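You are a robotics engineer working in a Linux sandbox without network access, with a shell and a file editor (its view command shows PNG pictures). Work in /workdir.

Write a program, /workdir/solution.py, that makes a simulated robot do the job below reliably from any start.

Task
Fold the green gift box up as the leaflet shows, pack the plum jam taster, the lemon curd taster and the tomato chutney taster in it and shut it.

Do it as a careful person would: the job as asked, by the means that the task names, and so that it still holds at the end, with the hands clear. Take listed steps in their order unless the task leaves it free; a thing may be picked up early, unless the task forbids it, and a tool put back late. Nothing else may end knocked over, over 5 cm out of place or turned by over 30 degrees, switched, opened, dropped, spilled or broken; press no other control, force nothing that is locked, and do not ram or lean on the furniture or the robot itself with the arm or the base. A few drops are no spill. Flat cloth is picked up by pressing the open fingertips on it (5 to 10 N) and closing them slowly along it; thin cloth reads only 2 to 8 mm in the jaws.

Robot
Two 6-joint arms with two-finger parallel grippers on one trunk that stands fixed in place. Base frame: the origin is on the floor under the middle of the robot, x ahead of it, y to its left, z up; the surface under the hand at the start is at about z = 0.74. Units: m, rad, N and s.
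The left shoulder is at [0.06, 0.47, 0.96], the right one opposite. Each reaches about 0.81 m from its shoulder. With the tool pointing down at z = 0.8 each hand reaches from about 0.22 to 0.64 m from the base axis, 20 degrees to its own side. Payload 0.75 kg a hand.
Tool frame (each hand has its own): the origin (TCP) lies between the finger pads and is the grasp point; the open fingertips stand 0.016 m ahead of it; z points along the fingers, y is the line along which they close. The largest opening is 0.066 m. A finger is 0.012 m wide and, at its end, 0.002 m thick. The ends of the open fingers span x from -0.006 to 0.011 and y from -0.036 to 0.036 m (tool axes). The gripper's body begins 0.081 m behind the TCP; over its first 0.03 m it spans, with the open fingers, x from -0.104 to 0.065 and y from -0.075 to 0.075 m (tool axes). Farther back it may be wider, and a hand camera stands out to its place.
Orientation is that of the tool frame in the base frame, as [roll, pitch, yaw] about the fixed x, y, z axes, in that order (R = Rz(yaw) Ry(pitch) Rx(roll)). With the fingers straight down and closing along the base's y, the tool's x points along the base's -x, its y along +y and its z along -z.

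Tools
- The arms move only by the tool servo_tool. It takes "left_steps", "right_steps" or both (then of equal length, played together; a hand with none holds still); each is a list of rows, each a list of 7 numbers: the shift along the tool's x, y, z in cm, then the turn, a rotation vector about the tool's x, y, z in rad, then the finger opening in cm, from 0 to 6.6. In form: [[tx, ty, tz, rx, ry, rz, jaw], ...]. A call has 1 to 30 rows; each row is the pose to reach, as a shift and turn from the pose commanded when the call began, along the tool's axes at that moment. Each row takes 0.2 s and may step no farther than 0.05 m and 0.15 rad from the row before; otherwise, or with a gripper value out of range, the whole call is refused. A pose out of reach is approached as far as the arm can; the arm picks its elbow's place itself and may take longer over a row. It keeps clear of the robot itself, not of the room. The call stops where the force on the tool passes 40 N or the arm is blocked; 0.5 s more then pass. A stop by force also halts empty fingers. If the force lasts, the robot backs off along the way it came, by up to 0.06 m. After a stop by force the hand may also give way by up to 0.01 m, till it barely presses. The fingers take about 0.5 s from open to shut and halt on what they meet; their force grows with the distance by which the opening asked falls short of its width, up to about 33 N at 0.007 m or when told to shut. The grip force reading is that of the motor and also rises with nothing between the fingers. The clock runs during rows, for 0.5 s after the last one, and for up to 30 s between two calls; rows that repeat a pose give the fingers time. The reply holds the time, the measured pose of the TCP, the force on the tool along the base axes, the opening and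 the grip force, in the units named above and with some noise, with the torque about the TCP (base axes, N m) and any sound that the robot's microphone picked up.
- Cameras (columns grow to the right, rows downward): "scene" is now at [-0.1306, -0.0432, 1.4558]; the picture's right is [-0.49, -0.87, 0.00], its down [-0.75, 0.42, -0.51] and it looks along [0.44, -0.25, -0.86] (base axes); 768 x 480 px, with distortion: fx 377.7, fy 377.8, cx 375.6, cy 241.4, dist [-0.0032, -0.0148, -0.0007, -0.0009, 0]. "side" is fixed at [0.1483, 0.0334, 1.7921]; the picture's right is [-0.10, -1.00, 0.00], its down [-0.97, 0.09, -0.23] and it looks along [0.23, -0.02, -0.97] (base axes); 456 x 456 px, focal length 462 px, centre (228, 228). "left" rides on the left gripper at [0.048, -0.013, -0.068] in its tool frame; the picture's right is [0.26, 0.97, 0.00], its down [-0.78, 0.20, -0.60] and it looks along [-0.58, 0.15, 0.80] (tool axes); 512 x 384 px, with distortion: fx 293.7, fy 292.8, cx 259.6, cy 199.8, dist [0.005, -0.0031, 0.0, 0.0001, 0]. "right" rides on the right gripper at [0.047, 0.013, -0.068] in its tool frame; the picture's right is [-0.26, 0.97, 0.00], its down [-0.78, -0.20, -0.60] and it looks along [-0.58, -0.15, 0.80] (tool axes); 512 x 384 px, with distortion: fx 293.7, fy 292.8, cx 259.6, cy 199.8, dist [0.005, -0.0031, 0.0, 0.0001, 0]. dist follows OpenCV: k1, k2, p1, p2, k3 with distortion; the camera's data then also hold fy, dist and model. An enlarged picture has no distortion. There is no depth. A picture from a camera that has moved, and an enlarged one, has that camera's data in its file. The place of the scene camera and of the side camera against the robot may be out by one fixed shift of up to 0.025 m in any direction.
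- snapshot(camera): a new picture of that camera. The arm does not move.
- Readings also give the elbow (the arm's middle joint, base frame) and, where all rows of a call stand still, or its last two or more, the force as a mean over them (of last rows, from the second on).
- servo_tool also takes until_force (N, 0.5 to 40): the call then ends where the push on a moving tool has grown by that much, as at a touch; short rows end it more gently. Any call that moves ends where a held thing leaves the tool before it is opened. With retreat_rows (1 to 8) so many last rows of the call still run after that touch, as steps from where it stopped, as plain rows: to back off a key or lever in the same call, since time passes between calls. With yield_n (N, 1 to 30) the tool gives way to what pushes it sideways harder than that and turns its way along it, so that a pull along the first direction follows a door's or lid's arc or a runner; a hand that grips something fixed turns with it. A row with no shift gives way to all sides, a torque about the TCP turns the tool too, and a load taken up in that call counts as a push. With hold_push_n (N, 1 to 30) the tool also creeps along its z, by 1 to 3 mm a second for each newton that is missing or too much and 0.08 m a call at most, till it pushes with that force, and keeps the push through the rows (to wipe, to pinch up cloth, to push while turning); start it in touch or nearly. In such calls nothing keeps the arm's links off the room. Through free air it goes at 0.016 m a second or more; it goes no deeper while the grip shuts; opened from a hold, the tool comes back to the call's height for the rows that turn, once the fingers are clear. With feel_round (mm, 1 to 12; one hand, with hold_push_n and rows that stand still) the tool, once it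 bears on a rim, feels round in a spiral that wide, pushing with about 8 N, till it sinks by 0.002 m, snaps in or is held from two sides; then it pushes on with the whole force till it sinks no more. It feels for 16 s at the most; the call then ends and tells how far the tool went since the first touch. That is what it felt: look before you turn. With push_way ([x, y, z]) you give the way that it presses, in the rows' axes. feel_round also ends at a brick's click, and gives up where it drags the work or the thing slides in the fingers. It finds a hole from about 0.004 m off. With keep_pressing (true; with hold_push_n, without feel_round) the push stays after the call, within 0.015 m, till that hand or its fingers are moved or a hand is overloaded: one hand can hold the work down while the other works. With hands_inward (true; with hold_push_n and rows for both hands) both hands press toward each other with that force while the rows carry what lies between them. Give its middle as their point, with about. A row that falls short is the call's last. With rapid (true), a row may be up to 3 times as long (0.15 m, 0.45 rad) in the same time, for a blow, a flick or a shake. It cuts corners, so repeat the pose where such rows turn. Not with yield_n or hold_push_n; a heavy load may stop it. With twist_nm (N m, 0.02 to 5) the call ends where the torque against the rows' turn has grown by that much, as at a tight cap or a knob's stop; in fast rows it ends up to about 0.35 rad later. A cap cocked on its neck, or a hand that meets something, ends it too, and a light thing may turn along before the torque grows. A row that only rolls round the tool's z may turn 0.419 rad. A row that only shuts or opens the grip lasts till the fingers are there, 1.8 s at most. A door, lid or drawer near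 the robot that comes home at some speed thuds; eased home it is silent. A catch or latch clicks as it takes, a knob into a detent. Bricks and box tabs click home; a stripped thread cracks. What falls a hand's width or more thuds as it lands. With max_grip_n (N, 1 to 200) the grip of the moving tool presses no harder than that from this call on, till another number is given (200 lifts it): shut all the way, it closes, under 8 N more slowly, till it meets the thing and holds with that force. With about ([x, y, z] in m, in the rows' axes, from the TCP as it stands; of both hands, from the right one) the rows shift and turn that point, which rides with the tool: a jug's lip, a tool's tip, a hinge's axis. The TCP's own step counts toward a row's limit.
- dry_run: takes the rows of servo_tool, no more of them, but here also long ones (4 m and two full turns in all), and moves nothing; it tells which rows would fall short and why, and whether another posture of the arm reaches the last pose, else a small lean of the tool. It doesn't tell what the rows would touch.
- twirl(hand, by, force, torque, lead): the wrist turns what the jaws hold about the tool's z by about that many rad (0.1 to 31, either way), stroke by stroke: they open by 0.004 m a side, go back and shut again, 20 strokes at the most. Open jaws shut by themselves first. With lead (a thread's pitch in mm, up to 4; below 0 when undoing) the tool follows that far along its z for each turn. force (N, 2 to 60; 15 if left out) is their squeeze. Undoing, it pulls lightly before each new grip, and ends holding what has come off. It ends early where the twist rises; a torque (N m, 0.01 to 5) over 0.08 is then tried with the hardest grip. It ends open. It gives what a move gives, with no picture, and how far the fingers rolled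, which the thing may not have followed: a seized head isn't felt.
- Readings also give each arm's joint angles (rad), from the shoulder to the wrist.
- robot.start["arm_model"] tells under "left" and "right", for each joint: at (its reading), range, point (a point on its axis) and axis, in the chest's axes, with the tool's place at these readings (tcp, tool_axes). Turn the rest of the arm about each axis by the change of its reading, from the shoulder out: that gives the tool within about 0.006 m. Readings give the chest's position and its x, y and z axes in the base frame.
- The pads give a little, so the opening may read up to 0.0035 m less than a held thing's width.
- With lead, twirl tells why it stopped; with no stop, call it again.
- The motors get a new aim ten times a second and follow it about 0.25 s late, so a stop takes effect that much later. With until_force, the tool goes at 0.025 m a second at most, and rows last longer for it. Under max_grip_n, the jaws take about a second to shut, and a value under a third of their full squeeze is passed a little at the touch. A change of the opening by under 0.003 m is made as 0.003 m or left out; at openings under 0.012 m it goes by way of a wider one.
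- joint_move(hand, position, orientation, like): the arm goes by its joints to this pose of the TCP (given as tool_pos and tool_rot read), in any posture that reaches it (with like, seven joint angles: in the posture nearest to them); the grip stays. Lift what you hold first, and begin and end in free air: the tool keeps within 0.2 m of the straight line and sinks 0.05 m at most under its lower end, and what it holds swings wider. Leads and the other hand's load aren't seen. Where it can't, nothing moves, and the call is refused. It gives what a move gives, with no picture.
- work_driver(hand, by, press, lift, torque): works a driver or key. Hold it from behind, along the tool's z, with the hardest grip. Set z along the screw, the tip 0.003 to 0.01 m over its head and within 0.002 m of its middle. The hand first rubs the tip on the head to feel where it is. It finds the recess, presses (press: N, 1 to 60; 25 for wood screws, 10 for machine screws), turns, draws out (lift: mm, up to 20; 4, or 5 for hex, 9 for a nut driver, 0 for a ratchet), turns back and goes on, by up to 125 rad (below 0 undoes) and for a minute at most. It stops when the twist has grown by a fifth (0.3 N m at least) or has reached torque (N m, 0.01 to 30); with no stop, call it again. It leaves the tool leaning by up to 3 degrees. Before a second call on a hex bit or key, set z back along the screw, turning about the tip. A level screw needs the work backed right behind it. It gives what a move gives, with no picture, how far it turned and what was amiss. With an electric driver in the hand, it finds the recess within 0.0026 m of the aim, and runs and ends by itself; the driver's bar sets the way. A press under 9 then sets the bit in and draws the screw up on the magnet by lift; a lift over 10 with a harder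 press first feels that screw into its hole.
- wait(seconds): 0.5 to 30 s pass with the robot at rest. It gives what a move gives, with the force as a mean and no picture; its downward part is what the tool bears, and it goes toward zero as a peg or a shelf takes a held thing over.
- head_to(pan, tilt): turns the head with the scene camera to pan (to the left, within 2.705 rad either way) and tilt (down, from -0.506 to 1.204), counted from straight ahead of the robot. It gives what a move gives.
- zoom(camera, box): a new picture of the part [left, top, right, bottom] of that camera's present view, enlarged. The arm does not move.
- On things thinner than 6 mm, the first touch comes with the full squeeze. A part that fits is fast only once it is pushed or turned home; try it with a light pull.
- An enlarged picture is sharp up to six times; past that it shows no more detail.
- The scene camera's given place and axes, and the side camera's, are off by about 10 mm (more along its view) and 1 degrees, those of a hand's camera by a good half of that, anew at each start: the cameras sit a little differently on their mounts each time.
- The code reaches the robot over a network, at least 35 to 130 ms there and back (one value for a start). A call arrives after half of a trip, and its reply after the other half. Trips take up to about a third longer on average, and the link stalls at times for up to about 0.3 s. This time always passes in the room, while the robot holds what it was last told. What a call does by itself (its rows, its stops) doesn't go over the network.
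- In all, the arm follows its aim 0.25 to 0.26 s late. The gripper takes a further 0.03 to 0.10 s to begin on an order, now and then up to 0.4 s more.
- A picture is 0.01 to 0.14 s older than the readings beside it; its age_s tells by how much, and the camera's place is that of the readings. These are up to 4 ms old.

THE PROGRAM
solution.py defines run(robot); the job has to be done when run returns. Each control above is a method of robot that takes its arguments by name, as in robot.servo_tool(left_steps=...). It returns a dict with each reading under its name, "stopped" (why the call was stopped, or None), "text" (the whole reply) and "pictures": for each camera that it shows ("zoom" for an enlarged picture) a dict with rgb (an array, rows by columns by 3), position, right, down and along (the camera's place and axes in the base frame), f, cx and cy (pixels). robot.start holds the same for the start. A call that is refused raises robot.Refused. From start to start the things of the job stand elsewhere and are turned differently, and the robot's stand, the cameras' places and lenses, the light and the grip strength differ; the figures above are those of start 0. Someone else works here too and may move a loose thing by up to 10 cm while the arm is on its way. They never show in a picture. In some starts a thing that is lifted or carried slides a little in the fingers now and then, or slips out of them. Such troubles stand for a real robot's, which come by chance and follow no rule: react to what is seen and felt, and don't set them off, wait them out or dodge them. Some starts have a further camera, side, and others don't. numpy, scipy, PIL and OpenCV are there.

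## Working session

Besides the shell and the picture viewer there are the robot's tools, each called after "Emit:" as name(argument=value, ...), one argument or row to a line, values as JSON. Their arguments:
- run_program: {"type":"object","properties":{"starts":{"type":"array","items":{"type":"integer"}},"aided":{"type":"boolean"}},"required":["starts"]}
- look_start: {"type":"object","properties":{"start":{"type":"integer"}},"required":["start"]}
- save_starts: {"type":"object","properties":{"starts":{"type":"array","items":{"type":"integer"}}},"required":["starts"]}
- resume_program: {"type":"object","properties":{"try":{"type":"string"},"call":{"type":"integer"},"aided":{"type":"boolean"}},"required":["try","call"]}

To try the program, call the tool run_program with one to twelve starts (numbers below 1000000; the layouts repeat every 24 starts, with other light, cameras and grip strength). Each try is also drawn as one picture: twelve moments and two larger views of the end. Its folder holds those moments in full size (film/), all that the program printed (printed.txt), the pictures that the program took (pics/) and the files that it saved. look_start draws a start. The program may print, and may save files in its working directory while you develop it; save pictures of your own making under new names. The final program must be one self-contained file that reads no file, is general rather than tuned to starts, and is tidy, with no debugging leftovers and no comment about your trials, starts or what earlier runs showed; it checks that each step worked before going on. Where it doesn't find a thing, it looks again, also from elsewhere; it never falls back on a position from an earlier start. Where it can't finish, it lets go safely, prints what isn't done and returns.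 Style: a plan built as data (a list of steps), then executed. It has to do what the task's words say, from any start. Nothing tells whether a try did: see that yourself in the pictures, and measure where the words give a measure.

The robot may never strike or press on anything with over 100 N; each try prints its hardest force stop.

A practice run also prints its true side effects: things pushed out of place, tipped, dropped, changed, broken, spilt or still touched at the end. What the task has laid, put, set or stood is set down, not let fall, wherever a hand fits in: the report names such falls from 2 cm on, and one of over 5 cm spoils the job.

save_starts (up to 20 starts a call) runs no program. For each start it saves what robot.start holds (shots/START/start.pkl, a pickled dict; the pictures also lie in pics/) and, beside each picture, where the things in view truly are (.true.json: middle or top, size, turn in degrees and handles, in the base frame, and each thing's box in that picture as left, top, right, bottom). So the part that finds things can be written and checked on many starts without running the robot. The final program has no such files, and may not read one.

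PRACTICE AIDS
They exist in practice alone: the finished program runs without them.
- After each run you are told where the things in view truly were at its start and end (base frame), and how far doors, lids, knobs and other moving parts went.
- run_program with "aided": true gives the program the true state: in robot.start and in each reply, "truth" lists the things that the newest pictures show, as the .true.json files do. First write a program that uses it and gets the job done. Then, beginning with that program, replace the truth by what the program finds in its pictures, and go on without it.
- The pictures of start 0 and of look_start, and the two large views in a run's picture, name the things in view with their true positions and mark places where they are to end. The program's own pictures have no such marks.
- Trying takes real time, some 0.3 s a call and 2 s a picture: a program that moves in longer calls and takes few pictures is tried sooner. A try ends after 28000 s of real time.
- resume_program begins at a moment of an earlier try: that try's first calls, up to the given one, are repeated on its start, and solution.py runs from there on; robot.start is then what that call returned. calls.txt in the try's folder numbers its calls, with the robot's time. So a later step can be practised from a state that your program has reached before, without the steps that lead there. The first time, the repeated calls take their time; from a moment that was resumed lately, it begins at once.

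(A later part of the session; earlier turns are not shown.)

Emit:
run_program(
  starts=[1,4,8,15,19,22],
  aided=true,
)

```text
start 1: the program ran to its end; ended at 602 s after 401 calls; force stops 0; side effects: none; picture: runs/093_start1/film.png
truly, at the start (base frame, m): green gift box middle [0.363, 0.147, 0.741], turned -58.0 degrees; plum jam taster middle [0.5, -0.157, 0.764], turned 157.0 degrees; green gift box inside top [0.367, 0.149, 0.743], turned -58.0 degrees; lemon curd taster middle [0.475, -0.215, 0.764], turned 157.0 degrees; tomato chutney taster middle [0.45, -0.273, 0.764], turned 157.0 degrees; green gift box front wall middle [0.288, 0.101, 0.741], turned to 0.0 degrees (shut 90.0, open 0.0); green gift box right front ear middle [0.349, 0.003, 0.741], turned to -0.0 degrees (shut 90.0, open 0.0); green gift box right outer wall middle [0.429, 0.04, 0.741], turned to -0.0 degrees (shut 90.0, open 0.0); green gift box right wall top middle [0.448, 0.009, 0.741], turned to 0.0 degrees (shut 90.0, open 0.0); green gift box left front ear middle [0.228, 0.199, 0.741], turned to -0.0 degrees (shut 90.0, open 0.0); green gift box back wall middle [0.439, 0.194, 0.741], turned to -0.0 degrees (shut 90.0, open 0.0); green gift box left outer wall middle [0.297, 0.254, 0.741], turned to -0.0 degrees (shut 90.0, open 0.0); green gift box right back ear middle [0.498, 0.095, 0.741], turned to 0.0 degrees (shut 90.0, open 0.0); green gift box right inner wall middle [0.466, -0.021, 0.741], turned to 0.0 degrees (shut 90.0, open 0.0); green gift box left wall top middle [0.278, 0.285, 0.741], turned to 0.0 degrees (shut 90.0, open 0.0); green gift box left back ear middle [0.378, 0.291, 0.741], turned to 0.0 degrees (shut 90.0,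 open 0.0)
truly, at the end (base frame, m): green gift box middle [0.368, 0.231, 0.741], turned -90.0 degrees; plum jam taster middle [0.5, -0.157, 0.764], turned 157.0 degrees; green gift box inside top [0.372, 0.231, 0.743], turned -90.0 degrees; lemon curd taster middle [0.475, -0.215, 0.764], turned 157.0 degrees; tomato chutney taster middle [0.45, -0.273, 0.764], turned 157.0 degrees; green gift box left lid wing middle [0.47, 0.337, 0.853], turned to 0.0 degrees (shut 90.0, open 0.0); green gift box left inner wall middle [0.368, 0.428, 0.742], turned to 0.2 degrees (shut 90.0, open 0.0); green gift box left wall top middle [0.368, 0.393, 0.742], turned to 0.1 degrees (shut 90.0, open 0.0); green gift box left back ear middle [0.434, 0.346, 0.771], turned to 6.3 degrees (shut 90.0, open 0.0); green gift box tuck flap middle [0.502, 0.231, 0.93], turned to -0.0 degrees (shut 90.0, open 0.0); green gift box left outer wall middle [0.368, 0.357, 0.742], turned to 0.0 degrees (shut 90.0, open 0.0); green gift box left front ear middle [0.28, 0.346, 0.742], turned to 0.9 degrees (shut 90.0, open 0.0); green gift box lid middle [0.47, 0.231, 0.853], turned to -0.7 degrees (shut 90.0, open 0.0); green gift box back wall middle [0.437, 0.231, 0.772], turned to 68.1 degrees (shut 90.0, open 0.0); green gift box front wall middle [0.279, 0.231, 0.742], turned to 0.4 degrees (shut 90.0, open 0.0)
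truly, parts that move: green gift box front wall turns from 90 (shut) to 0 (open) degrees: 0 at the start, 0 to 0.7 on the way, 0.4 at the end; green gift box right front ear turns from 90 (shut) to 0 (open) degrees: -0 at the start, -0 to 0.2 on the way, 0.2 at the end; green gift box right outer wall turns from 90 (shut) to 0 (open) degrees: -0 at the start, -0 to 0.1 on the way, 0 at the end; green gift box right wall top turns from 90 (shut) to 0 (open) degrees: 0 at the start, 0 to 0.2 on the way, 0.1 at the end; green gift box left front ear turns from 90 (shut) to 0 (open) degrees: -0 at the start, -0 to 2.5 on the way, 0.9 at the end; green gift box back wall turns from 90 (shut) to 0 (open) degrees: -0 at the start, -0 to 134.5 on the way, 68.1 at the end; green gift box left outer wall turns from 90 (shut) to 0 (open) degrees: -0 at the start, -0 to 2.7 on the way, 0 at the end; green gift box right back ear turns from 90 (shut) to 0 (open) degrees: 0 at the start, -0.4 to 0 on the way, -0.4 at the end
UNDONE 401 601.6 raise the front wall

start 4: the program ran to its end; ended at 1263 s after 875 calls; force stops 0; side effects: none; picture: runs/093_start4/film.png
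truly, at the start (base frame, m): green gift box middle [0.352, 0.186, 0.741], turned -84.0 degrees; plum jam taster middle [0.379, -0.187, 0.764], turned -140.0 degrees; green gift box inside top [0.356, 0.187, 0.743], turned -84.0 degrees; lemon curd taster middle [0.42, -0.236, 0.764], turned -140.0 degrees; tomato chutney taster middle [0.46, -0.284, 0.764], turned -140.0 degrees; green gift box right outer wall middle [0.364, 0.061, 0.741], turned to -0.0 degrees (shut 90.0, open 0.0); green gift box right front ear middle [0.276, 0.063, 0.741], turned to -0.0 degrees (shut 90.0, open 0.0); green gift box right wall top middle [0.368, 0.025, 0.741], turned to 0.0 degrees (shut 90.0, open 0.0); green gift box front wall middle [0.264, 0.178, 0.741], turned to 0.0 degrees (shut 90.0, open 0.0); green gift box right inner wall middle [0.371, -0.01, 0.741], turned to 0.0 degrees (shut 90.0, open 0.0); green gift box right back ear middle [0.451, 0.081, 0.741], turned to 0.0 degrees (shut 90.0, open 0.0); green gift box back wall middle [0.441, 0.195, 0.741], turned to -0.0 degrees (shut 90.0, open 0.0); taster tray middle [0.42, -0.236, 0.746], turned -140.0 degrees; green gift box right lid wing middle [0.538, 0.098, 0.741], turned to 0.0 degrees (shut 90.0, open 0.0); green gift box left front ear middle [0.253, 0.292, 0.741], turned to -0.0 degrees (shut 90.0, open 0.0); green gift box left outer wall middle [0.339, 0.312, 0.741], turned to -0.0 degrees (shut 90.0, open 0.0)
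truly, at the end (base frame, m): green gift box middle [0.319, 0.118, 0.741], turned -92.0 degrees; plum jam taster middle [0.379, -0.187, 0.764], turned -140.0 degrees; green gift box inside top [0.323, 0.118, 0.743], turned -92.0 degrees; lemon curd taster middle [0.42, -0.236, 0.764], turned -140.0 degrees; tomato chutney taster middle [0.46, -0.284, 0.764], turned -140.0 degrees; green gift box left lid wing middle [0.4, 0.221, 0.86], turned to 0.2 degrees (shut 90.0, open 0.0); green gift box left inner wall middle [0.325, 0.315, 0.742], turned to -0.1 degrees (shut 90.0, open 0.0); green gift box left wall top middle [0.324, 0.28, 0.742], turned to 0.2 degrees (shut 90.0, open 0.0); green gift box left back ear middle [0.359, 0.208, 0.777], turned to 86.6 degrees (shut 90.0, open 0.0); green gift box left outer wall middle [0.322, 0.244, 0.742], turned to 0.4 degrees (shut 90.0, open 0.0); green gift box left front ear middle [0.288, 0.207, 0.774], turned to 94.9 degrees (shut 90.0, open 0.0); green gift box tuck flap middle [0.411, 0.115, 0.942], turned to -0.0 degrees (shut 90.0, open 0.0); taster tray middle [0.42, -0.236, 0.746], turned -140.0 degrees; green gift box lid middle [0.397, 0.115, 0.859], turned to 1.3 degrees (shut 90.0, open 0.0)
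truly, parts that move: green gift box right outer wall turns from 90 (shut) to 0 (open) degrees: -0 at the start, -0 to 90.4 on the way, 51.4 at the end; green gift box right front ear turns from 90 (shut) to 0 (open) degrees: -0 at the start, -26.1 to 151.2 on the way, 90 at the end; green gift box right wall top turns from 90 (shut) to 0 (open) degrees: 0 at the start, 0 to 99.2 on the way, 56 at the end; green gift box front wall turns from 90 (shut) to 0 (open) degrees: 0 at the start, 0 to 145.9 on the way, 86.4 at the end; green gift box right inner wall turns from 90 (shut) to 0 (open) degrees: 0 at the start, -0.2 to 110.4 on the way, 62.7 at the end; green gift box right back ear turns from 90 (shut) to 0 (open) degrees: 0 at the start, 0 to 153.4 on the way, 88.8 at the end; green gift box back wall turns from 90 (shut) to 0 (open) degrees: -0 at the start, -0 to 133.3 on the way, 78.9 at the end; green gift box right lid wing turns from 90 (shut) to 0 (open) degrees: 0 at the start, -0.7 to 0 on the way, -0.6 at the end
UNDONE 875 1263.1 roll the right side wall in

start 8: the program ran to its end; ended at 1246 s after 785 calls; force stops 0; side effects: none; picture: runs/093_start8/film.png
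truly, at the start (base frame, m): green gift box middle [0.367, 0.019, 0.741], turned -128.0 degrees; plum jam taster middle [0.309, -0.282, 0.764], turned -131.0 degrees; green gift box inside top [0.37, 0.016, 0.743], turned -128.0 degrees; lemon curd taster middle [0.357, -0.322, 0.764], turned -131.0 degrees; tomato chutney taster middle [0.405, -0.363, 0.764], turned -131.0 degrees; taster tray middle [0.357, -0.322, 0.746], turned -131.0 degrees; green gift box front wall middle [0.298, 0.074, 0.741], turned to 0.0 degrees (shut 90.0, open 0.0); green gift box right front ear middle [0.227, -0.017, 0.741], turned to -0.0 degrees (shut 90.0, open 0.0); green gift box right outer wall middle [0.289, -0.08, 0.741], turned to -0.0 degrees (shut 90.0, open 0.0); green gift box right wall top middle [0.266, -0.108, 0.741], turned to 0.0 degrees (shut 90.0, open 0.0); green gift box right lid wing middle [0.44, -0.174, 0.741], turned to 0.0 degrees (shut 90.0, open 0.0); green gift box back wall middle [0.437, -0.037, 0.741], turned to -0.0 degrees (shut 90.0, open 0.0); green gift box left front ear middle [0.37, 0.163, 0.741], turned to -0.0 degrees (shut 90.0, open 0.0); green gift box right inner wall middle [0.245, -0.136, 0.741], turned to 0.0 degrees (shut 90.0, open 0.0); green gift box right back ear middle [0.364, -0.126, 0.741], turned to 0.0 degrees (shut 90.0, open 0.0); green gift box left outer wall middle [0.445, 0.118, 0.741], turned to -0.0 degrees (shut 90.0, open 0.0)
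truly, at the end (base frame, m): green gift box middle [0.286, 0.067, 0.741], turned -87.0 degrees; plum jam taster middle [0.309, -0.282, 0.764], turned -131.0 degrees; green gift box inside top [0.29, 0.067, 0.743], turned -87.0 degrees; lemon curd taster middle [0.357, -0.322, 0.764], turned -131.0 degrees; tomato chutney taster middle [0.405, -0.363, 0.764], turned -131.0 degrees; taster tray middle [0.357, -0.322, 0.746], turned -131.0 degrees; green gift box left lid wing middle [0.375, 0.177, 0.852], turned to -3.2 degrees (shut 90.0, open 0.0); green gift box left inner wall middle [0.277, 0.264, 0.747], turned to 0.5 degrees (shut 90.0, open 0.0); green gift box left wall top middle [0.279, 0.229, 0.745], turned to 0.3 degrees (shut 90.0, open 0.0); green gift box left back ear middle [0.333, 0.163, 0.781], turned to 82.0 degrees (shut 90.0, open 0.0); green gift box left outer wall middle [0.28, 0.193, 0.743], turned to 2.5 degrees (shut 90.0, open 0.0); green gift box tuck flap middle [0.382, 0.071, 0.936], turned to -0.1 degrees (shut 90.0, open 0.0); green gift box left front ear middle [0.249, 0.154, 0.774], turned to 92.5 degrees (shut 90.0, open 0.0)
truly, parts that move: green gift box front wall turns from 90 (shut) to 0 (open) degrees: 0 at the start, 0 to 145 on the way, 86.1 at the end; green gift box right front ear turns from 90 (shut) to 0 (open) degrees: -0 at the start, -23.8 to 151.9 on the way, 90 at the end; green gift box right outer wall turns from 90 (shut) to 0 (open) degrees: -0 at the start, -0 to 90.4 on the way, 47.3 at the end; green gift box right wall top turns from 90 (shut) to 0 (open) degrees: 0 at the start, 0 to 15.6 on the way, 4.4 at the end; green gift box right lid wing turns from 90 (shut) to 0 (open) degrees: 0 at the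 start, -1 to 1.4 on the way, -0.6 at the end; green gift box back wall turns from 90 (shut) to 0 (open) degrees: -0 at the start, -0 to 130.7 on the way, 59.1 at the end; green gift box left front ear turns from 90 (shut) to 0 (open) degrees: -0 at the start, -23.8 to 161.9 on the way, 92.5 at the end; green gift box right inner wall turns from 90 (shut) to 0 (open) degrees: 0 at the start, -0.2 to 29.4 on the way, 13.1 at the end
UNDONE 785 1232.2 roll the right side wall in

start 15: the program ran to its end; ended at 700 s after 435 calls; force stops 1, the hardest at 43 N; side effects: none; picture: runs/093_start15/film.png
truly, at the start (base frame, m): green gift box middle [0.275, -0.005, 0.741], turned -116.0 degrees; plum jam taster middle [0.41, -0.322, 0.764], turned 72.0 degrees; green gift box inside top [0.278, -0.006, 0.743], turned -116.0 degrees; lemon curd taster middle [0.35, -0.303, 0.764], turned 72.0 degrees; tomato chutney taster middle [0.29, -0.284, 0.764], turned 72.0 degrees; green gift box back wall middle [0.355, -0.044, 0.741], turned to -0.0 degrees (shut 90.0, open 0.0); green gift box right outer wall middle [0.219, -0.118, 0.741], turned to -0.0 degrees (shut 90.0, open 0.0); green gift box front wall middle [0.195, 0.035, 0.741], turned to 0.0 degrees (shut 90.0, open 0.0); green gift box right back ear middle [0.302, -0.147, 0.741], turned to 0.0 degrees (shut 90.0, open 0.0); green gift box right wall top middle [0.203, -0.15, 0.741], turned to 0.0 degrees (shut 90.0, open 0.0); green gift box left outer wall middle [0.331, 0.108, 0.741], turned to -0.0 degrees (shut 90.0, open 0.0); green gift box left back ear middle [0.404, 0.06, 0.741], turned to 0.0 degrees (shut 90.0, open 0.0); green gift box lid middle [0.433, -0.083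, 0.741], turned to -0.0 degrees (shut 90.0, open 0.0); green gift box right inner wall middle [0.187, -0.181, 0.741], turned to 0.0 degrees (shut 90.0, open 0.0); green gift box right lid wing middle [0.386, -0.178, 0.741], turned to 0.0 degrees (shut 90.0, open 0.0); green gift box left front ear middle [0.247, 0.137, 0.741], turned to -0.0 degrees (shut 90.0, open 0.0)
truly, at the end (base frame, m): green gift box middle [0.382, 0.225, 0.741], turned -90.0 degrees; plum jam taster middle [0.41, -0.322, 0.764], turned 72.0 degrees; green gift box inside top [0.386, 0.225, 0.743], turned -90.0 degrees; lemon curd taster middle [0.35, -0.303, 0.764], turned 72.0 degrees; tomato chutney taster middle [0.29, -0.284, 0.764], turned 72.0 degrees; green gift box left lid wing middle [0.482, 0.331, 0.854], turned to 0.0 degrees (shut 90.0, open 0.0); green gift box left inner wall middle [0.383, 0.422, 0.742], turned to 0.2 degrees (shut 90.0, open 0.0); green gift box left wall top middle [0.383, 0.387, 0.742], turned to -0.0 degrees (shut 90.0, open 0.0); green gift box left back ear middle [0.448, 0.34, 0.771], turned to 5.7 degrees (shut 90.0, open 0.0); green gift box tuck flap middle [0.511, 0.225, 0.932], turned to -0.0 degrees (shut 90.0, open 0.0); green gift box left front ear middle [0.295, 0.34, 0.742], turned to 1.0 degrees (shut 90.0, open 0.0); green gift box left outer wall middle [0.382, 0.351, 0.742], turned to 0.0 degrees (shut 90.0, open 0.0); green gift box lid middle [0.481, 0.225, 0.854], turned to -0.2 degrees (shut 90.0, open 0.0); taster tray middle [0.35, -0.303, 0.746], turned 72.0 degrees; green gift box back wall middle [0.45, 0.225, 0.772], turned to 69.2 degrees (shut 90.0, open 0.0); green gift box front wall middle [0.293, 0.225, 0.742], turned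 to 0.5 degrees (shut 90.0, open 0.0)
truly, parts that move: green gift box back wall turns from 90 (shut) to 0 (open) degrees: -0 at the start, -0 to 134.3 on the way, 69.2 at the end; green gift box right outer wall turns from 90 (shut) to 0 (open) degrees: -0 at the start, -0 to 0.5 on the way, 0.2 at the end; green gift box front wall turns from 90 (shut) to 0 (open) degrees: 0 at the start, 0 to 1.3 on the way, 0.5 at the end; green gift box right back ear turns from 90 (shut) to 0 (open) degrees: 0 at the start, -0.2 to 0 on the way, -0.2 at the end; green gift box right wall top turns from 90 (shut) to 0 (open) degrees: 0 at the start, 0 to 0.2 on the way, 0.2 at the end; green gift box left outer wall turns from 90 (shut) to 0 (open) degrees: -0 at the start, -0.5 to 3.3 on the way, 0 at the end; green gift box left back ear turns from 90 (shut) to 0 (open) degrees: 0 at the start, -3.2 to 45.1 on the way, 5.7 at the end; green gift box lid turns from 90 (shut) to 0 (open) degrees: -0 at the start, -0.7 to 0.8 on the way, -0.2 at the end
UNDONE 435 699.5 raise the front wall

start 19: the program ran to its end; ended at 1149 s after 772 calls; force stops 0; side effects: none; picture: runs/093_start19/film.png
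truly, at the start (base frame, m): green gift box middle [0.388, 0.267, 0.741], turned -68.0 degrees; plum jam taster middle [0.338, -0.082, 0.764], turned -116.0 degrees; green gift box inside top [0.392, 0.269, 0.743], turned -68.0 degrees; lemon curd taster middle [0.395, -0.109, 0.764], turned -116.0 degrees; tomato chutney taster middle [0.452, -0.136, 0.764], turned -116.0 degrees; green gift box front wall middle [0.306, 0.235, 0.741], turned to 0.0 degrees (shut 90.0, open 0.0); green gift box left outer wall middle [0.342, 0.385, 0.741], turned to -0.0 degrees (shut 90.0, open 0.0); green gift box left front ear middle [0.264, 0.342, 0.741], turned to -0.0 degrees (shut 90.0, open 0.0); green gift box back wall middle [0.471, 0.3, 0.741], turned to -0.0 degrees (shut 90.0, open 0.0); green gift box left wall top middle [0.329, 0.418, 0.741], turned to 0.0 degrees (shut 90.0, open 0.0); green gift box left back ear middle [0.427, 0.407, 0.741], turned to 0.0 degrees (shut 90.0, open 0.0); green gift box right outer wall middle [0.435, 0.15, 0.741], turned to -0.0 degrees (shut 90.0, open 0.0); green gift box right front ear middle [0.349, 0.128, 0.741], turned to -0.0 degrees (shut 90.0, open 0.0); green gift box right back ear middle [0.512, 0.193, 0.741], turned to 0.0 degrees (shut 90.0, open 0.0); green gift box left inner wall middle [0.316, 0.451, 0.741], turned to 0.0 degrees (shut 90.0, open 0.0); green gift box right wall top middle [0.448, 0.117, 0.741], turned to 0.0 degrees (shut 90.0, open 0.0)
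truly, at the end (base frame, m): green gift box middle [0.336, 0.123, 0.741], turned -89.0 degrees; plum jam taster middle [0.337, -0.09, 0.764], turned -113.0 degrees; green gift box inside top [0.34, 0.123, 0.743], turned -89.0 degrees; lemon curd taster middle [0.395, -0.115, 0.764], turned -113.0 degrees; tomato chutney taster middle [0.453, -0.14, 0.764], turned -113.0 degrees; green gift box left lid wing middle [0.42, 0.23, 0.858], turned to 0.9 degrees (shut 90.0, open 0.0); green gift box left inner wall middle [0.334, 0.32, 0.742], turned to -0.0 degrees (shut 90.0, open 0.0); green gift box left wall top middle [0.334, 0.285, 0.742], turned to 0.1 degrees (shut 90.0, open 0.0); green gift box left front ear middle [0.292, 0.211, 0.779], turned to 92.7 degrees (shut 90.0, open 0.0); green gift box left back ear middle [0.375, 0.215, 0.778], turned to 86.4 degrees (shut 90.0, open 0.0); green gift box left outer wall middle [0.335, 0.249, 0.742], turned to 0.5 degrees (shut 90.0, open 0.0); green gift box tuck flap middle [0.443, 0.125, 0.939], turned to -0.0 degrees (shut 90.0, open 0.0); green gift box lid middle [0.422, 0.124, 0.858], turned to 0.0 degrees (shut 90.0, open 0.0)
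truly, parts that move: green gift box front wall turns from 90 (shut) to 0 (open) degrees: 0 at the start, 0 to 146.9 on the way, 70.4 at the end; green gift box left outer wall turns from 90 (shut) to 0 (open) degrees: -0 at the start, -0 to 2.9 on the way, 0.5 at the end; green gift box left front ear turns from 90 (shut) to 0 (open) degrees: -0 at the start, -27.9 to 157.3 on the way, 92.7 at the end; green gift box back wall turns from 90 (shut) to 0 (open) degrees: -0 at the start, -0 to 132 on the way, 75.8 at the end; green gift box left wall top turns from 90 (shut) to 0 (open) degrees: 0 at the start, 0 to 0.3 on the way, 0.1 at the end; green gift box left back ear turns from 90 (shut) to 0 (open) degrees: 0 at the start, -2.6 to 147.6 on the way, 86.4 at the end; green gift box right outer wall turns from 90 (shut) to 0 (open) degrees: -0 at the start, -0 to 91 on the way, 90.9 at the end; green gift box right front ear turns from 90 (shut) to 0 (open) degrees: -0 at the start, -28.1 to 0.1 on the way, -18.8 at the end
UNDONE 772 1136.3 roll the right side wall in

start 22: the program ran to its end; ended at 1552 s after 1026 calls; force stops 1, the hardest at 40 N; side effects: none; picture: runs/093_start22/film.png
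truly, at the start (base frame, m): green gift box middle [0.342, 0.209, 0.741], turned -84.0 degrees; plum jam taster middle [0.454, -0.212, 0.764], turned 102.0 degrees; green gift box inside top [0.346, 0.209, 0.743], turned -84.0 degrees; lemon curd taster middle [0.393, -0.226, 0.764], turned 102.0 degrees; tomato chutney taster middle [0.331, -0.239, 0.764], turned 102.0 degrees; taster tray middle [0.393, -0.226, 0.746], turned 102.0 degrees; green gift box right outer wall middle [0.355, 0.084, 0.741], turned to -0.0 degrees (shut 90.0, open 0.0); green gift box right front ear middle [0.266, 0.086, 0.741], turned to -0.0 degrees (shut 90.0, open 0.0); green gift box front wall middle [0.253, 0.2, 0.741], turned to 0.0 degrees (shut 90.0, open 0.0); green gift box right wall top middle [0.358, 0.048, 0.741], turned to 0.0 degrees (shut 90.0, open 0.0); green gift box right back ear middle [0.441, 0.104, 0.741], turned to 0.0 degrees (shut 90.0, open 0.0); green gift box right inner wall middle [0.362, 0.013, 0.741], turned to 0.0 degrees (shut 90.0, open 0.0); green gift box back wall middle [0.43, 0.218, 0.741], turned to -0.0 degrees (shut 90.0, open 0.0); green gift box left front ear middle [0.243, 0.314, 0.741], turned to -0.0 degrees (shut 90.0, open 0.0); green gift box left outer wall middle [0.329, 0.334, 0.741], turned to -0.0 degrees (shut 90.0, open 0.0); green gift box right lid wing middle [0.528, 0.122, 0.741], turned to 0.0 degrees (shut 90.0, open 0.0)
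truly, at the end (base frame, m): green gift box middle [0.336, 0.102, 0.741], turned -88.0 degrees; plum jam taster middle [0.363, 0.103, 0.762], turned 106.0 degrees; green gift box inside top [0.34, 0.102, 0.743], turned -88.0 degrees; lemon curd taster middle [0.321, 0.131, 0.762], turned 99.0 degrees; tomato chutney taster middle [0.334, 0.07, 0.762], turned 100.0 degrees; green gift box left wall top middle [0.332, 0.192, 0.807], turned to 90.3 degrees (shut 90.0, open 0.0); green gift box left outer wall middle [0.332, 0.195, 0.774], turned to 89.6 degrees (shut 90.0, open 0.0); green gift box left front ear middle [0.3, 0.191, 0.773], turned to 89.5 degrees (shut 90.0, open 0.0); green gift box left back ear middle [0.363, 0.193, 0.772], turned to 89.5 degrees (shut 90.0, open 0.0); green gift box left inner wall middle [0.332, 0.188, 0.774], turned to 89.1 degrees (shut 90.0, open 0.0); green gift box left lid wing middle [0.334, 0.181, 0.781], turned to 97.1 degrees (shut 90.0, open 0.0); taster tray middle [0.393, -0.226, 0.746], turned 103.0 degrees
truly, parts that move: green gift box right outer wall turns from 90 (shut) to 0 (open) degrees: -0 at the start, -0 to 90.4 on the way, 89.6 at the end; green gift box right front ear turns from 90 (shut) to 0 (open) degrees: -0 at the start, -20.8 to 163.6 on the way, 89.5 at the end; green gift box front wall turns from 90 (shut) to 0 (open) degrees: 0 at the start, 0 to 143.9 on the way, 89.2 at the end; green gift box right wall top turns from 90 (shut) to 0 (open) degrees: 0 at the start, 0 to 99.2 on the way, 92.9 at the end; green gift box right back ear turns from 90 (shut) to 0 (open) degrees: 0 at the start, 0 to 147.1 on the way, 89.5 at the end; green gift box right inner wall turns from 90 (shut) to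 0 (open) degrees: 0 at the start, -0.1 to 110.8 on the way, 86.4 at the end; green gift box back wall turns from 90 (shut) to 0 (open) degrees: -0 at the start, -0 to 133.1 on the way, 91.2 at the end; green gift box left front ear turns from 90 (shut) to 0 (open) degrees: -0 at the start, -20.8 to 160.5 on the way, 89.5 at the end
DONE 1026 1552.2
```

```bash
cd /workdir; for s in 22 1 15; do echo == $s; cut -c1-150 runs/093_start$s/log.txt; done
```

```text
== 22
#0 t0 find the blank
#6 t6 calibrate the arms on the blank
  s7 [335 203] 6 err[-8 -5]-0 q0.40 bw=11/-0
  s42 [332 203] 5 err[-10  -5]-1 q0.49 low=10/-0 bw=17/-0
  cal [370, 197, 202, 200, 180, 147, 196, 225, 207, 235, 107] [ 3.4 -2.3  0.2] -0.7
  jars {'p': ([455, -212], [1, 0]), 'l': ([393, -225], [0, 1]), 't': ([332, -238], [1, 1])}
#44 t46 slide the blank into place and calibrate there
  s48 [346 207] 5 err[ 3 -2]-1 q0.72 
  s73 [341 223] 1 err[ 4 -2]-0 q0.70 
  s74 [341 223] 1 err[ 4 -2]-0 q0.70 
  s110 [341 223] 1 err[ 4 -2]-0 q0.70 
  cal [349, 183, 196, 203, 184, 132, 199, 213, 190, 232, 96] [ 2.9 -2.3  0.7] -0.3
  jars {'p': ([454, -213], [0, -1]), 'l': ([393, -226], [0, 0]), 't': ([331, -239], [0, 0])}
#112 t124 lift the left back ear
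  s115 [340 223] 1 err[ 3 -2]-0 q0.69 
  s127 [340 222] 1 err[ 4 -2]-0 q0.70 
  s143 [340 222] 0 err[ 3 -2]-1 q0.72 lbe=22/21 bw=0/0
#143 t179 raise the back wall
  STOP 150 row 8 (right hand): the force on the tool passed its limit at 40 N (the readings are from 
  FAILED 152 ['raise_back_wall:1611', 'play:1196', 'move:733', 'send:715']
Could not raise the back wall: a move was stopped in row 8 (right hand): the force on the tool passed its limit at 40 N (the readings are from after t
  s160 [340 223] 1 err[ 3 -3]-0 q0.66 lbe=9/12 bw=42/44
#160 t222 raise the back wall (try 2)
  s163 [340 223] 1 err[ 3 -3]-0 q0.66 
  s174 [340 223] 1 err[ 4 -3]-0 q0.62 
  s204 [334 215] -2 err[ 3 -2]-1 q0.65 bw=74/76
#204 t306 raise the front wall
  s206 [334 216] -2 err[ 3 -2]-1 q0.63 
  s216 [371 226] 0 err[ 3 -2]-1 q0.77 
  s219 [371 226] 0 err[ 3 -2]-1 q0.79 
  s225 [371 227] 0 err[ 3 -3]-1 q0.77 
  s263 [376 227] -1 err[ 3 -3]-0 q0.68 fw=85/86
#263 t402 fold the left front ear in
  s293 [376 227] -1 err[ 3 -2]-0 q0.64 lfe=90/90
#293 t454 fold the left back ear in
  s320 [376 227] -1 err[ 4 -3]-1 q0.63 lbe=91/89
#320 t499 fold the right front ear in
  s324 [379 228] 1 err[ 3 -3]-1 q0.63 
  s326 [379 228] 1 err[ 3 -3]-1 q0.56 
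  s343 [344 225] -13 err[ 4 -1]-0 q0.63 
  s345 [345 225] -13 err[ 4 -1]0 q0.57 rfe=1/-8
  s353 [345 225] -13 err[ 4 -1]-0 q0.64 rfe=1/-8
  s401 [346 225] -13 err[ 4 -2]-1 q0.73 rfe=78/76
#401 t603 fold the right back ear in
  s450 [346 225] -13 err[ 4 -2]-0 q0.64 rfe=79/90 rbe=86/85
#450 t672 lift the rim of the right side wall
  s470 [347 227] -13 err[ 3 -2]-1 q0.65 row=1/0 rfe=79/90 riw=4/nan rwt=9/nan
#470 t718 raise the right side wall
  s490 [347 227] -13 err[ 4 -2]-1 q0.60 row=50/50 rfe=79/90
#490 t755 roll the right side wall in
  s493 [347 227] -12 err[ 5 -1]-0 q0.63 
  s495 [347 227] -12 err[ 5 -2]-0 q0.56 rfe=79/90
  s507 [336 121] 0 err[ 3 -1]-1 q0.61 
  s510 [336 121] 0 err[ 3 -1]-1 q0.62 fw=78/86
  s517 [334 123] -0 err[ 3 -1]-0 q0.69 
  STOP 552 row 3 (right hand): slid
  s581 [331 121] -1 err[ 2 -1]-1 q0.60 row=51/nan rwt=33/nan riw=90/nan
  FAILED 581 []
Could not roll the right side wall in: the right outer crease stands at 51 degrees, the right top crease stands at 33 degrees, the right inner crease 
  s587 [330 120] -0 err[ 2 -2]-0 q0.64 row=51/nan rwt=18/nan riw=99/nan
#587 t884 roll the right side wall in (try 2)
  s597 [329 122] -0 err[ 3 -1]-0 q0.66 
  STOP 616 row 3 (right hand): slid
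  HEARD 626 click, click
  s635 [327 121] -1 err[ 2 -1]-1 q0.64 rwt=96/93 row=92/nan riw=90/nan
#635 t966 lift the rim of the left side wall
  s653 [326 120] -1 err[ 2 -2]-1 q0.66 
  s675 [326 119] -1 err[ 2 -1]-1 q0.60 liw=8/nan lwt=8/nan low=2/nan
#675 t1044 raise the left side wall
  s694 [326 118] -1 err[ 2 -2]-1 q0.65 low=50/nan
#694 t1079 roll the left side wall in
  HEARD 740 click, click
  s750 [325 118] -1 err[ 1 -3]-1 q0.48 liw=90/87 low=90/90 lwt=90/nan
#750 t1152 pack the plum jam
  s754 [325 120] -0 err[ 1 -1]-0 q0.49 
  s756 [325 120] -0 err[ 1 -1]-0 q0.50 
  jars {'l': ([393, -226], [0, 0]), 't': ([331, -239], [0, 0]), 'p': ([362, 120], [2, -2])}
#801 t1220 pack the lemon curd
  jars {'p': ([362, 120], [2, -2]), 't': ([331, -239], [0, 0]), 'l': ([318, 117], [6, -6])}
#834 t1259 pack the tomato chutney
  jars {'p': ([362, 120], [2, -2]), 'l': ([318, 117], [6, -6]), 't': ([352, 75], [2, -1])}
#858 t1289 fold the flap
  s877 [341 101] 1 err[ 1 -2]-1 q0.46 
  s886 [340 102] 1 err[ 1 -1]-1 q0.50 
  s905 [340 102] 2 err[ 1 -1]-0 q0.42 tf=76/79
#905 t1359 fold the left wing
  s934 [339 102] 2 err[ 1 -1]-0 q0.52 llw=98/nan
#934 t1410 fold the right wing
  s975 [340 102] 1 err[ 1 -1]-1 q0.65 rlw=99/nan
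#975 t1477 shut the lid
  s1023 [337 101] 2 err[ 1 -1]-0 q0.36 l=102/91
#1023 t1543 take the hands away
== 1
#0 t0 find the blank
#6 t7 calibrate the arms on the blank
  s7 [371 129] 31 err[ -2 -20]-1 q0.71 
  s43 [372 129] 31 err[ -2 -20]-1 q0.70 
  cal [359, 233, 165, 148, 151, 163, 168, 245, 172, 203, 90] [  5.7 -10.8   0.2] -1.4
  jars {'p': ([505, -163], [5, -6]), 'l': ([479, -220], [4, -5]), 't': ([453, -277], [3, -4])}
#45 t46 slide the blank into place and calibrate there
  s49 [374 141] 31 err[  6 -11]-1 q0.62 
  s77 [346 192] 10 err[10 -8]-1 q0.73 lfe=32/0
  s81 [346 192] 10 err[10 -8]-1 q0.70 lfe=32/0
  s101 [344 213] 4 err[11 -7]-1 q0.70 lfe=36/0
  s105 [344 212] 4 err[11 -8]-1 q0.66 lfe=39/0
  s125 [338 226] 1 err[12 -7]-1 q0.67 lfe=39/0
  s126 [338 226] 1 err[12 -7]-1 q0.69 lfe=40/0
  s161 [338 226] 1 err[12 -7]-1 q0.67 lfe=42/0
  cal [328, 214, 188, 198, 195, 132, 193, 207, 195, 240, 98] [10.  -4.9  0.5] -0.7
  jars {'p': ([505, -162], [5, -5]), 'l': ([479, -219], [4, -4]), 't': ([454, -276], [4, -3])}
#163 t187 lift the left back ear
  s166 [336 227] 1 err[10 -5]-1 q0.65 
  s178 [336 227] 1 err[11 -5]-1 q0.64 
  s197 [337 226] 0 err[10 -4]-1 q0.66 lbe=22/22 bw=0/0
#197 t243 raise the back wall
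  s224 [330 208] -5 err[10 -3]-1 q0.60 lbe=18/6 bw=75/77
#224 t309 raise the front wall
  s226 [330 208] -5 err[10 -3]-1 q0.61 
  s238 [370 226] 0 err[10 -6]-1 q0.73 
  s241 [370 225] -0 err[10 -6]-1 q0.71 
  s253 [370 226] 1 err[10 -6]-0 q0.70 
  s284 [375 226] -0 err[10 -6]-1 q0.72 fw=0/0
  FAILED 284 []
Could not raise the front wall: the front crease stands at 0 degrees.
  s288 [375 225] -0 err[10 -6]-1 q0.74 fw=0/0 bw=67/68
#288 t413 raise the front wall (try 2)
  s291 [375 225] -0 err[10 -6]-1 q0.73 
  s302 [375 226] -0 err[10 -6]-1 q0.72 
  s332 [386 225] -2 err[10 -5]-1 q0.70 fw=0/0
  FAILED 332 []
Could not raise the front wall: the front crease stands at 0 degrees.
  s336 [386 225] -2 err[11 -5]-1 q0.72 fw=0/0 bw=67/69
#336 t497 raise the front wall (try 3)
  s339 [387 225] -2 err[11 -5]-1 q0.73 
  s351 [374 226] 0 err[10 -5]-1 q0.74 
  s354 [374 226] 0 err[10 -6]-1 q0.71 
  s366 [374 226] 0 err[10 -5]-1 q0.70 
  s397 [378 226] -1 err[10 -5]-1 q0.70 fw=0/0
  FAILED 397 []
Could not raise the front wall: the front crease stands at 0 degrees.
  s401 [378 226] -1 err[10 -5]-1 q0.73 fw=0/0 bw=67/68
== 15
#0 t0 find the blank
#6 t7 calibrate the arms on the blank
  s7 [262 -24] -27 err[ -3 -22]-1 q0.57 
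  s49 [263 -24] -27 err[ -3 -22]-1 q0.57 
  cal [289, 160, 175, 173, 185, 79, 201, 167, 134, 100, 107] [-1.6 -2.6 -1.3] -0.1
  jars {'p': ([408, -321], [-2, 1]), 'l': ([349, -302], [-1, 1]), 't': ([288, -283], [-2, 1])}
#51 t59 slide the blank into place and calibrate there
  station shift [-8.  0.]
  s54 [272  -7] -26 err[-2 -3]-0 q0.54 
  s79 [337 202] -3 err[-5 -4]1 q0.70 
  s82 [337 202] -3 err[-4 -4]1 q0.67 
  s104 [334 220] -2 err[-5 -4]0 q0.70 
  s105 [334 220] -2 err[-5 -4]0 q0.71 
  s140 [334 219] -2 err[-5 -4]0 q0.70 
  cal [349, 194, 180, 196, 198, 109, 159, 191, 198, 235, 84] [-5.9 -0.3 -0.6] 0.4
  jars {'p': ([407, -319], [-3, 3]), 'l': ([348, -300], [-2, 3]), 't': ([287, -281], [-3, 3])}
#142 t177 lift the left back ear
  s145 [332 222] -2 err[-7 -1]0 q0.69 
  s156 [332 221] -2 err[-6 -1]0 q0.69 
  s174 [333 220] -3 err[-6 -1]0 q0.70 bw=0/0 lbe=21/21
#174 t235 raise the back wall
  STOP 183 row 14 (right hand): the force on the tool passed its limit at 43 N (the readings are from
  FAILED 185 ['raise_back_wall:1611', 'play:1196', 'move:733', 'send:715']
Could not raise the back wall: a move was stopped in row 14 (right hand): the force on the tool passed its limit at 43 N (the readings are from after 
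  s193 [332 222] -2 err[-7 -1]1 q0.72 bw=43/44 lbe=7/10
#193 t282 raise the back wall (try 2)
  s196 [332 222] -2 err[-7 -1]1 q0.68 
  s220 [339 223] -1 err[-6 -1]1 q0.76 
  s223 [339 223] -1 err[-6 -1]1 q0.73 
  s236 [339 222] -2 err[-6 -1]0 q0.73 
  s264 [332 214] -4 err[-7 -1]0 q0.71 bw=75/76
#264 t402 raise the front wall
  s266 [332 214] -4 err[-7 -1]0 q0.72 
  s278 [374 226] 0 err[-7 -1]0 q0.78 
  s281 [374 226] 0 err[-7 -1]0 q0.82 
  s291 [374 228] 1 err[-7  0]1 q0.77 
  s322 [378 227] -1 err[-8 -1]0 q0.76 fw=1/1
  FAILED 322 []
Could not raise the front wall: the front crease stands at 1 degrees.
  s326 [380 229] 0 err[-7  0]0 q0.79 fw=1/1 bw=72/73
#326 t506 raise the front wall (try 2)
  s329 [380 229] 0 err[-7  0]0 q0.82 
  s343 [380 229] 1 err[-7 -1]1 q0.76 
  s366 [396 230] -4 err[-7 -1]-0 q0.77 fw=0/0
  FAILED 366 []
Could not raise the front wall: the front crease stands at 0 degrees.
  s370 [396 230] -4 err[-7  0]-0 q0.75 fw=1/0 bw=71/72
#370 t590 raise the front wall (try 3)
  s373 [396 230] -4 err[-7 -1]-0 q0.76 
  s386 [374 224] 0 err[-7 -1]0 q0.75 
  s389 [374 224] 0 err[-7 -1]0 q0.81 
  s400 [374 224] 0 err[-7 -1]0 q0.77 
  s431 [375 224] 0 err[-7 -1]0 q0.76 rlw=-9/-1 fw=1/0
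  FAILED 431 []
Could not raise the front wall: the front crease stands at 1 degrees.
  s435 [375 224] 0 err[-7 -1]0 q0.77 fw=1/0 bw=68/69
```

View /workdir/runs/093_start22/film.png

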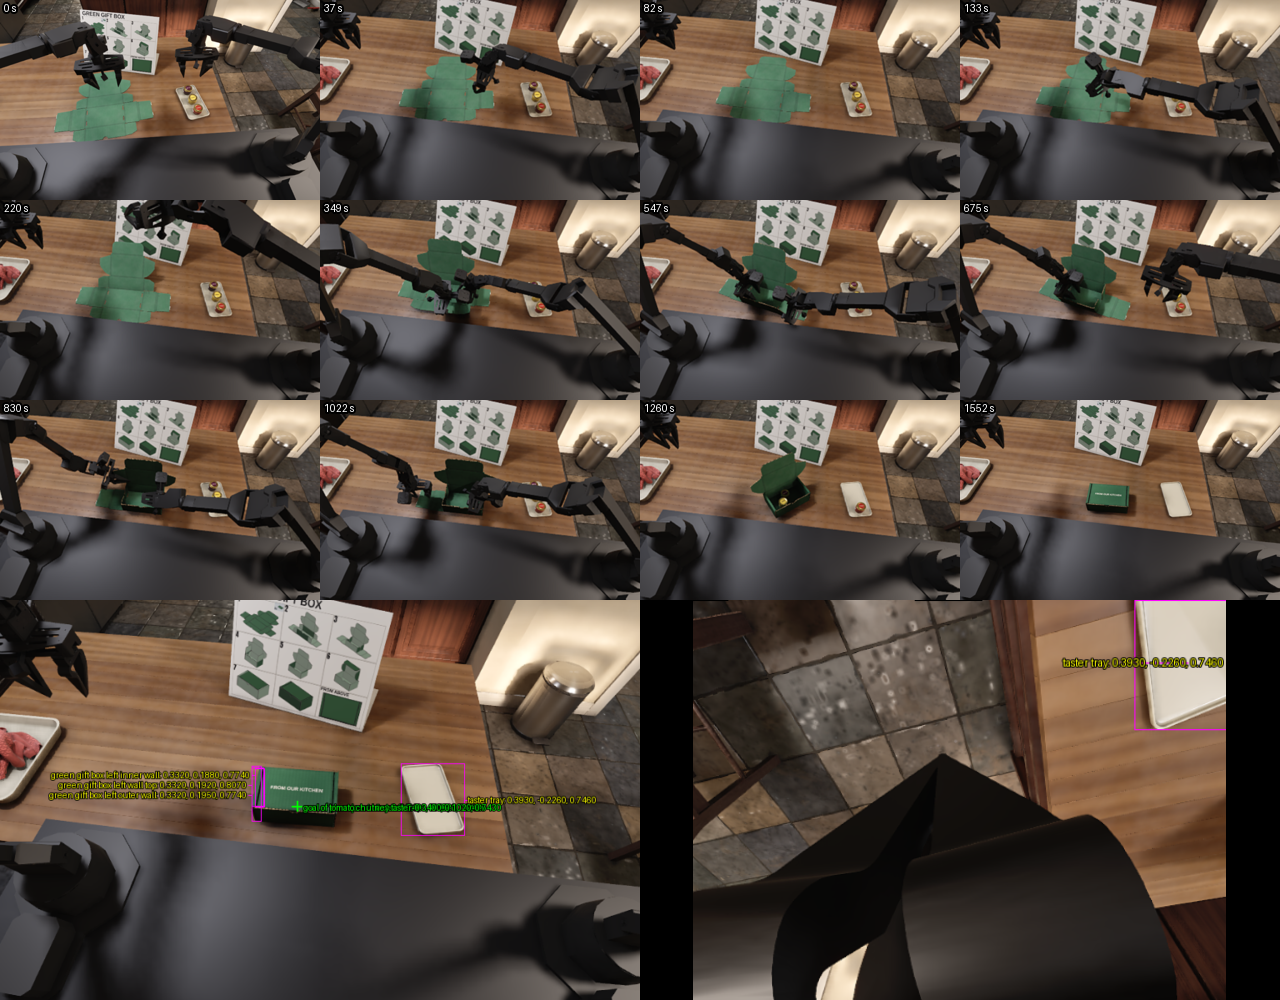

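```bash
cd /workdir; cat > dev/lg.sh <<'EOF'
#!/bin/bash
# lg.sh run [from call] : compact log
f=/workdir/runs/$1/log.txt
awk -v from=${2:-0} '/^#/{n=substr($1,2)+0} n>=from' $f | grep -v '^  s[0-9]* .*q[0-9.]* $' | grep -v "FAILED [0-9]* \[\]" | sed 's/\/nan//g; s/ degrees//g; s/ crease stands at//g; s/^Could not [^:]*:/  ->/; s/^#\([0-9]*\) t[0-9]* /#\1 /; s/^  s\([0-9]*\) \[[^]]*\] [-0-9]* /  s\1 /; s/ the / /g' | cut -c1-130
EOF
chmod +x dev/lg.sh; for s in 4 8 19; do echo == $s; dev/lg.sh 093_start$s; done
```

```text
== 4
#0 find blank
#6 calibrate arms on blank
  cal [400, 233, 200, 206, 188, 134, 217, 231, 209, 201, 109] [1.5 1.2 0.8] -0.2
  jars {'p': ([383, -184], [4, 3]), 'l': ([424, -232], [4, 4]), 't': ([464, -280], [4, 4])}
#44 slide blank into place and calibrate there
  cal [346, 213, 189, 204, 202, 134, 193, 216, 202, 244, 98] [0.4 1.4 0.9] 0.6
  jars {'p': ([383, -183], [4, 4]), 'l': ([424, -231], [4, 5]), 't': ([464, -280], [4, 4])}
#130 lift left back ear
  s165 err[1 2]1 q0.71 lbe=21/20 bw=1/0
#165 raise back wall
  s193 err[1 1]0 q0.66 lbe=16/5 bw=74/75
#193 raise front wall
  s259 err[1 2]0 q0.73 fw=2/2
  -> front 2.
  s263 err[1 1]1 q0.75 fw=2/2 bw=68/70
#263 raise front wall (try 2)
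  s310 err[0 2]1 q0.74 fw=4/6
  -> front 4.
  s314 err[1 2]1 q0.77 fw=4/6 bw=68/70
#314 raise front wall (try 3)
  s380 err[0 2]0 q0.71 lfe=1/-12 fw=87/87
#380 fold left front ear in
  s412 err[1 2]0 q0.78 lfe=93/95
#412 fold left back ear in
  s440 err[1 2]1 q0.76 lbe=89/87
#440 fold right front ear in
  s525 err[0 1]1 q0.79 rfe=93/90
#525 fold right back ear in
  s575 err[1 2]0 q0.84 rbe=89/89
#575 lift rim of right side wall
  s596 err[0 2]1 q0.79 row=2/1 riw=5 rwt=8
#596 raise right side wall
  s618 err[1 2]1 q0.76 row=51/50
#618 roll right side wall in
  s645 err[2 2]0 q0.65 fw=79/87
  s654 err[2 2]1 q0.68 fw=78/87
  STOP 682 row 1 (right hand): slid
  STOP 689 row 5 (right hand): slid
  s722 err[2 2]0 q0.60 fw=78/86 row=51 rwt=35 riw=89
  -> right outer 51, right top 35, right inner 89.
  s725 err[5 2]2 q0.38 row=56 rwt=65 riw=84
#725 roll right side wall in (try 2)
  s795 err[2 3]0 q0.74 row=50 rwt=44 riw=80
  -> right outer 50, right top 44, right inner 80.
  s798 err[ 7 -1]3 q0.32 row=61 rwt=120 riw=87
#798 roll right side wall in (try 3)
  s800 err[3 2]1 q0.65 riw=87/61
  STOP 847 row 3 (right hand): slid
  s872 err[2 3]0 q0.75 row=50 rwt=32 riw=92
  -> right outer 50, right top 32, right inner 92.
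  s875 err[ 6 -1]3 q0.32 row=62 rwt=120 riw=90
== 8
#0 find blank
#6 calibrate arms on blank
  cal [354, 174, 225, 153, 191, 100, 205, 164, 168, 156, 135] [-1.9 -0.   0.3] -0.3
  jars {'p': ([310, -279], [1, 3]), 'l': ([358, -320], [1, 2]), 't': ([406, -361], [1, 2])}
#43 slide blank into place and calibrate there
  cal [352, 213, 201, 173, 192, 119, 191, 198, 202, 254, 95] [-3.7  0.5  1. ] 0.5
  jars {'p': ([312, -280], [3, 2]), 'l': ([360, -320], [3, 2]), 't': ([408, -361], [3, 2])}
#128 lift left back ear
  s154 err[-4  0]0 q0.73 bw=1/0 lbe=22/21
#154 raise back wall
  s187 err[-3  0]0 q0.67 bw=72/74 lbe=18/6
#187 raise front wall
  s242 err[-4  0]1 q0.79 fw=1/1
  -> front 1.
  s246 err[-4  0]1 q0.82 bw=66/69 fw=1/1
#246 raise front wall (try 2)
  s289 err[-4  1]0 q0.79 fw=3/5
  -> front 3.
  s293 err[-4  1]0 q0.82 bw=66/69 fw=3/5
#293 raise front wall (try 3)
  s357 err[-4  0]1 q0.73 rfe=-1/-11 fw=86/86 lfe=-1/-11
#357 fold left front ear in
  s386 err[-4  0]1 q0.75 rfe=-2/-11 lfe=93/94
#386 fold left back ear in
  s409 err[-4  0]1 q0.71 rfe=-1/-10 lbe=92/91
#409 fold right front ear in
  s415 err[-4  0]1 q0.71 rfe=-2/-10
  s428 err[-3 -1]1 q0.67 fw=78/87
  s430 err[-3 -1]1 q0.63 rfe=-1/-10 fw=77/87
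  s436 err[-3 -1]1 q0.68 rfe=-1/-10
  s487 err[-4 -1]1 q0.77 rfe=92/91
#487 fold right back ear in
  s521 err[-4 -1]1 q0.79 rbe=84/84
#521 lift rim of right side wall
  s542 err[-3 -1]1 q0.76 row=1/1 riw=8 rwt=8
#542 raise right side wall
  s556 err[-3 -1]1 q0.71 row=50/50
#556 roll right side wall in
  FAILED 595 ['roll_side_wall:1715']
  -> wall does not roll in.
  s603 err[-1  0]1 q0.59 row=6 rwt=7 riw=4
#603 raise right side wall
  s605 err[-2  0]0 q0.62 rlw=-15/-1 l=11/35 bw=77/59
  s620 err[-4 -1]1 q0.52 l=11/35 bw=78/60
  s622 err[-4  0]1 q0.54 rlw=-10/-1 l=13/35 bw=76/60
  s632 err[-4 -1]1 q0.61 l=15/35 bw=75/60
  s661 err[-4 -1]1 q0.68 row=51/50 l=17/35 bw=73/60
#661 roll right side wall in (try 2)
  s664 err[-3 -1]1 q0.61 l=22/35 bw=70/60
  s666 err[-3 -1]1 q0.61 l=26/35
  FAILED 694 ['take_hold:1266', 'confirm:1237']
  -> box has been moved.
  s697 err[0 0]1 q0.59 row=41 rwt=-12 riw=44
#697 roll right side wall in (try 3)
  s745 err[-2  1]1 q0.85 l=38/29
  s747 err[-2  1]1 q0.84 l=38/29
  s761 err[-3  1]0 q0.86 l=39/30
  s764 err[-3  1]0 q0.84 l=39/30
  s780 err[ 2 -3]-0 q0.55  tilt3
  FAILED 780 ['take_hold:1266', 'confirm:1237']
  -> box has been moved.
  s785 err[-2  1]0 q0.77 row=48 rwt=-8 riw=24
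== 19
#0 find blank
#6 calibrate arms on blank
  cal [398, 210, 196, 183, 167, 157, 100, 323, 192, 236, 68] [ 0.4 -0.6  0.7] -0.8
  jars {'p': ([337, -79], [-1, 3]), 'l': ([394, -107], [-1, 2]), 't': ([450, -135], [-2, 1])}
#44 slide blank into place and calibrate there
  cal [351, 180, 210, 209, 207, 114, 192, 195, 176, 245, 110] [-0.5  1.   0.9] -0.1
  jars {'p': ([337, -79], [-1, 3]), 'l': ([394, -106], [-1, 3]), 't': ([450, -134], [-2, 2])}
#137 lift left back ear
  s174 err[0 1]-0 q0.71 lbe=19/18 bw=1/0
#174 raise back wall
  s205 err[-1  1]0 q0.69 lbe=14/5 bw=73/75
#205 raise front wall
  s267 err[-1  0]-1 q0.75 fw=1/1
  -> front 1.
  s271 err[-1  0]-1 q0.80 bw=66/68 fw=1/1
#271 raise front wall (try 2)
  s316 err[-1  1]0 q0.75 fw=3/4
  -> front 3.
  s320 err[-1  1]0 q0.78 bw=66/68 fw=3/4
#320 raise front wall (try 3)
  s383 err[-1  1]0 q0.73 lfe=0/-13 fw=88/87
#383 fold left front ear in
  s410 err[-1  1]0 q0.78 lfe=93/93
#410 fold left back ear in
  s437 err[-1  1]-0 q0.77 lbe=88/87
#437 fold right front ear in
  station shift [ 0. 40.]
  FAILED 466 ['fold_ear:1657', 'fold_over:1638', 'approach:1193', 'travel:657']
  -> right hand can't reach [266. 123. 903.].
  s469 err[1 0]-0 q0.78 lbe=87/87 rfe=90
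#469 fold right back ear in
  station shift [ 0. 40.]
  s471 err[1 0]0 q0.76 rfe=90/-13
  s481 err[0 1]-0 q0.81 rfe=90/-13
  s526 err[1 0]-0 q0.82 rfe=90/-13 rbe=87/86
#526 lift rim of right side wall
  s548 err[0 1]0 q0.81 rfe=90/-13 riw=3 rwt=11 row=1
#548 raise right side wall
  s565 err[0 1]-1 q0.63 row=46/43 fw=86/74
#565 roll right side wall in
  s568 err[0 1]-1 q0.68 fw=85/74
  s570 err[0 1]-1 q0.62 rfe=90/-15 fw=85/74
  s661 err[0 2]-0 q0.64 fw=82/69 row=51 rwt=31 riw=91
  -> right outer 51, right top 31, right inner 91.
  s666 err[0 2]0 q0.72 row=50 rwt=102 riw=93
#666 roll right side wall in (try 2)
  s668 err[0 2]0 q0.69 rfe=30/-12 riw=92/61 rwt=101/53
  s689 err[0 1]-0 q0.66 rfe=30/-16 riw=94/61 rbe=40/86
  s716 err[0 1]-0 q0.70 rbe=38/86
  FAILED 725 ['roll_side_wall:1715']
  -> wall does not roll in.
  s731 err[ 7 -3]4 q0.34 row=60 rwt=87 riw=90
#731 roll right side wall in (try 3)
  s733 err[1 1]1 q0.45 rfe=33/-14 riw=90/61 fw=81/70
  s755 err[0 2]0 q0.73 rbe=15/85
  FAILED 764 ['roll_side_wall:1715']
  -> wall does not roll in.
  s772 err[0 1]-0 q0.76 row=50 rwt=93 riw=90
```

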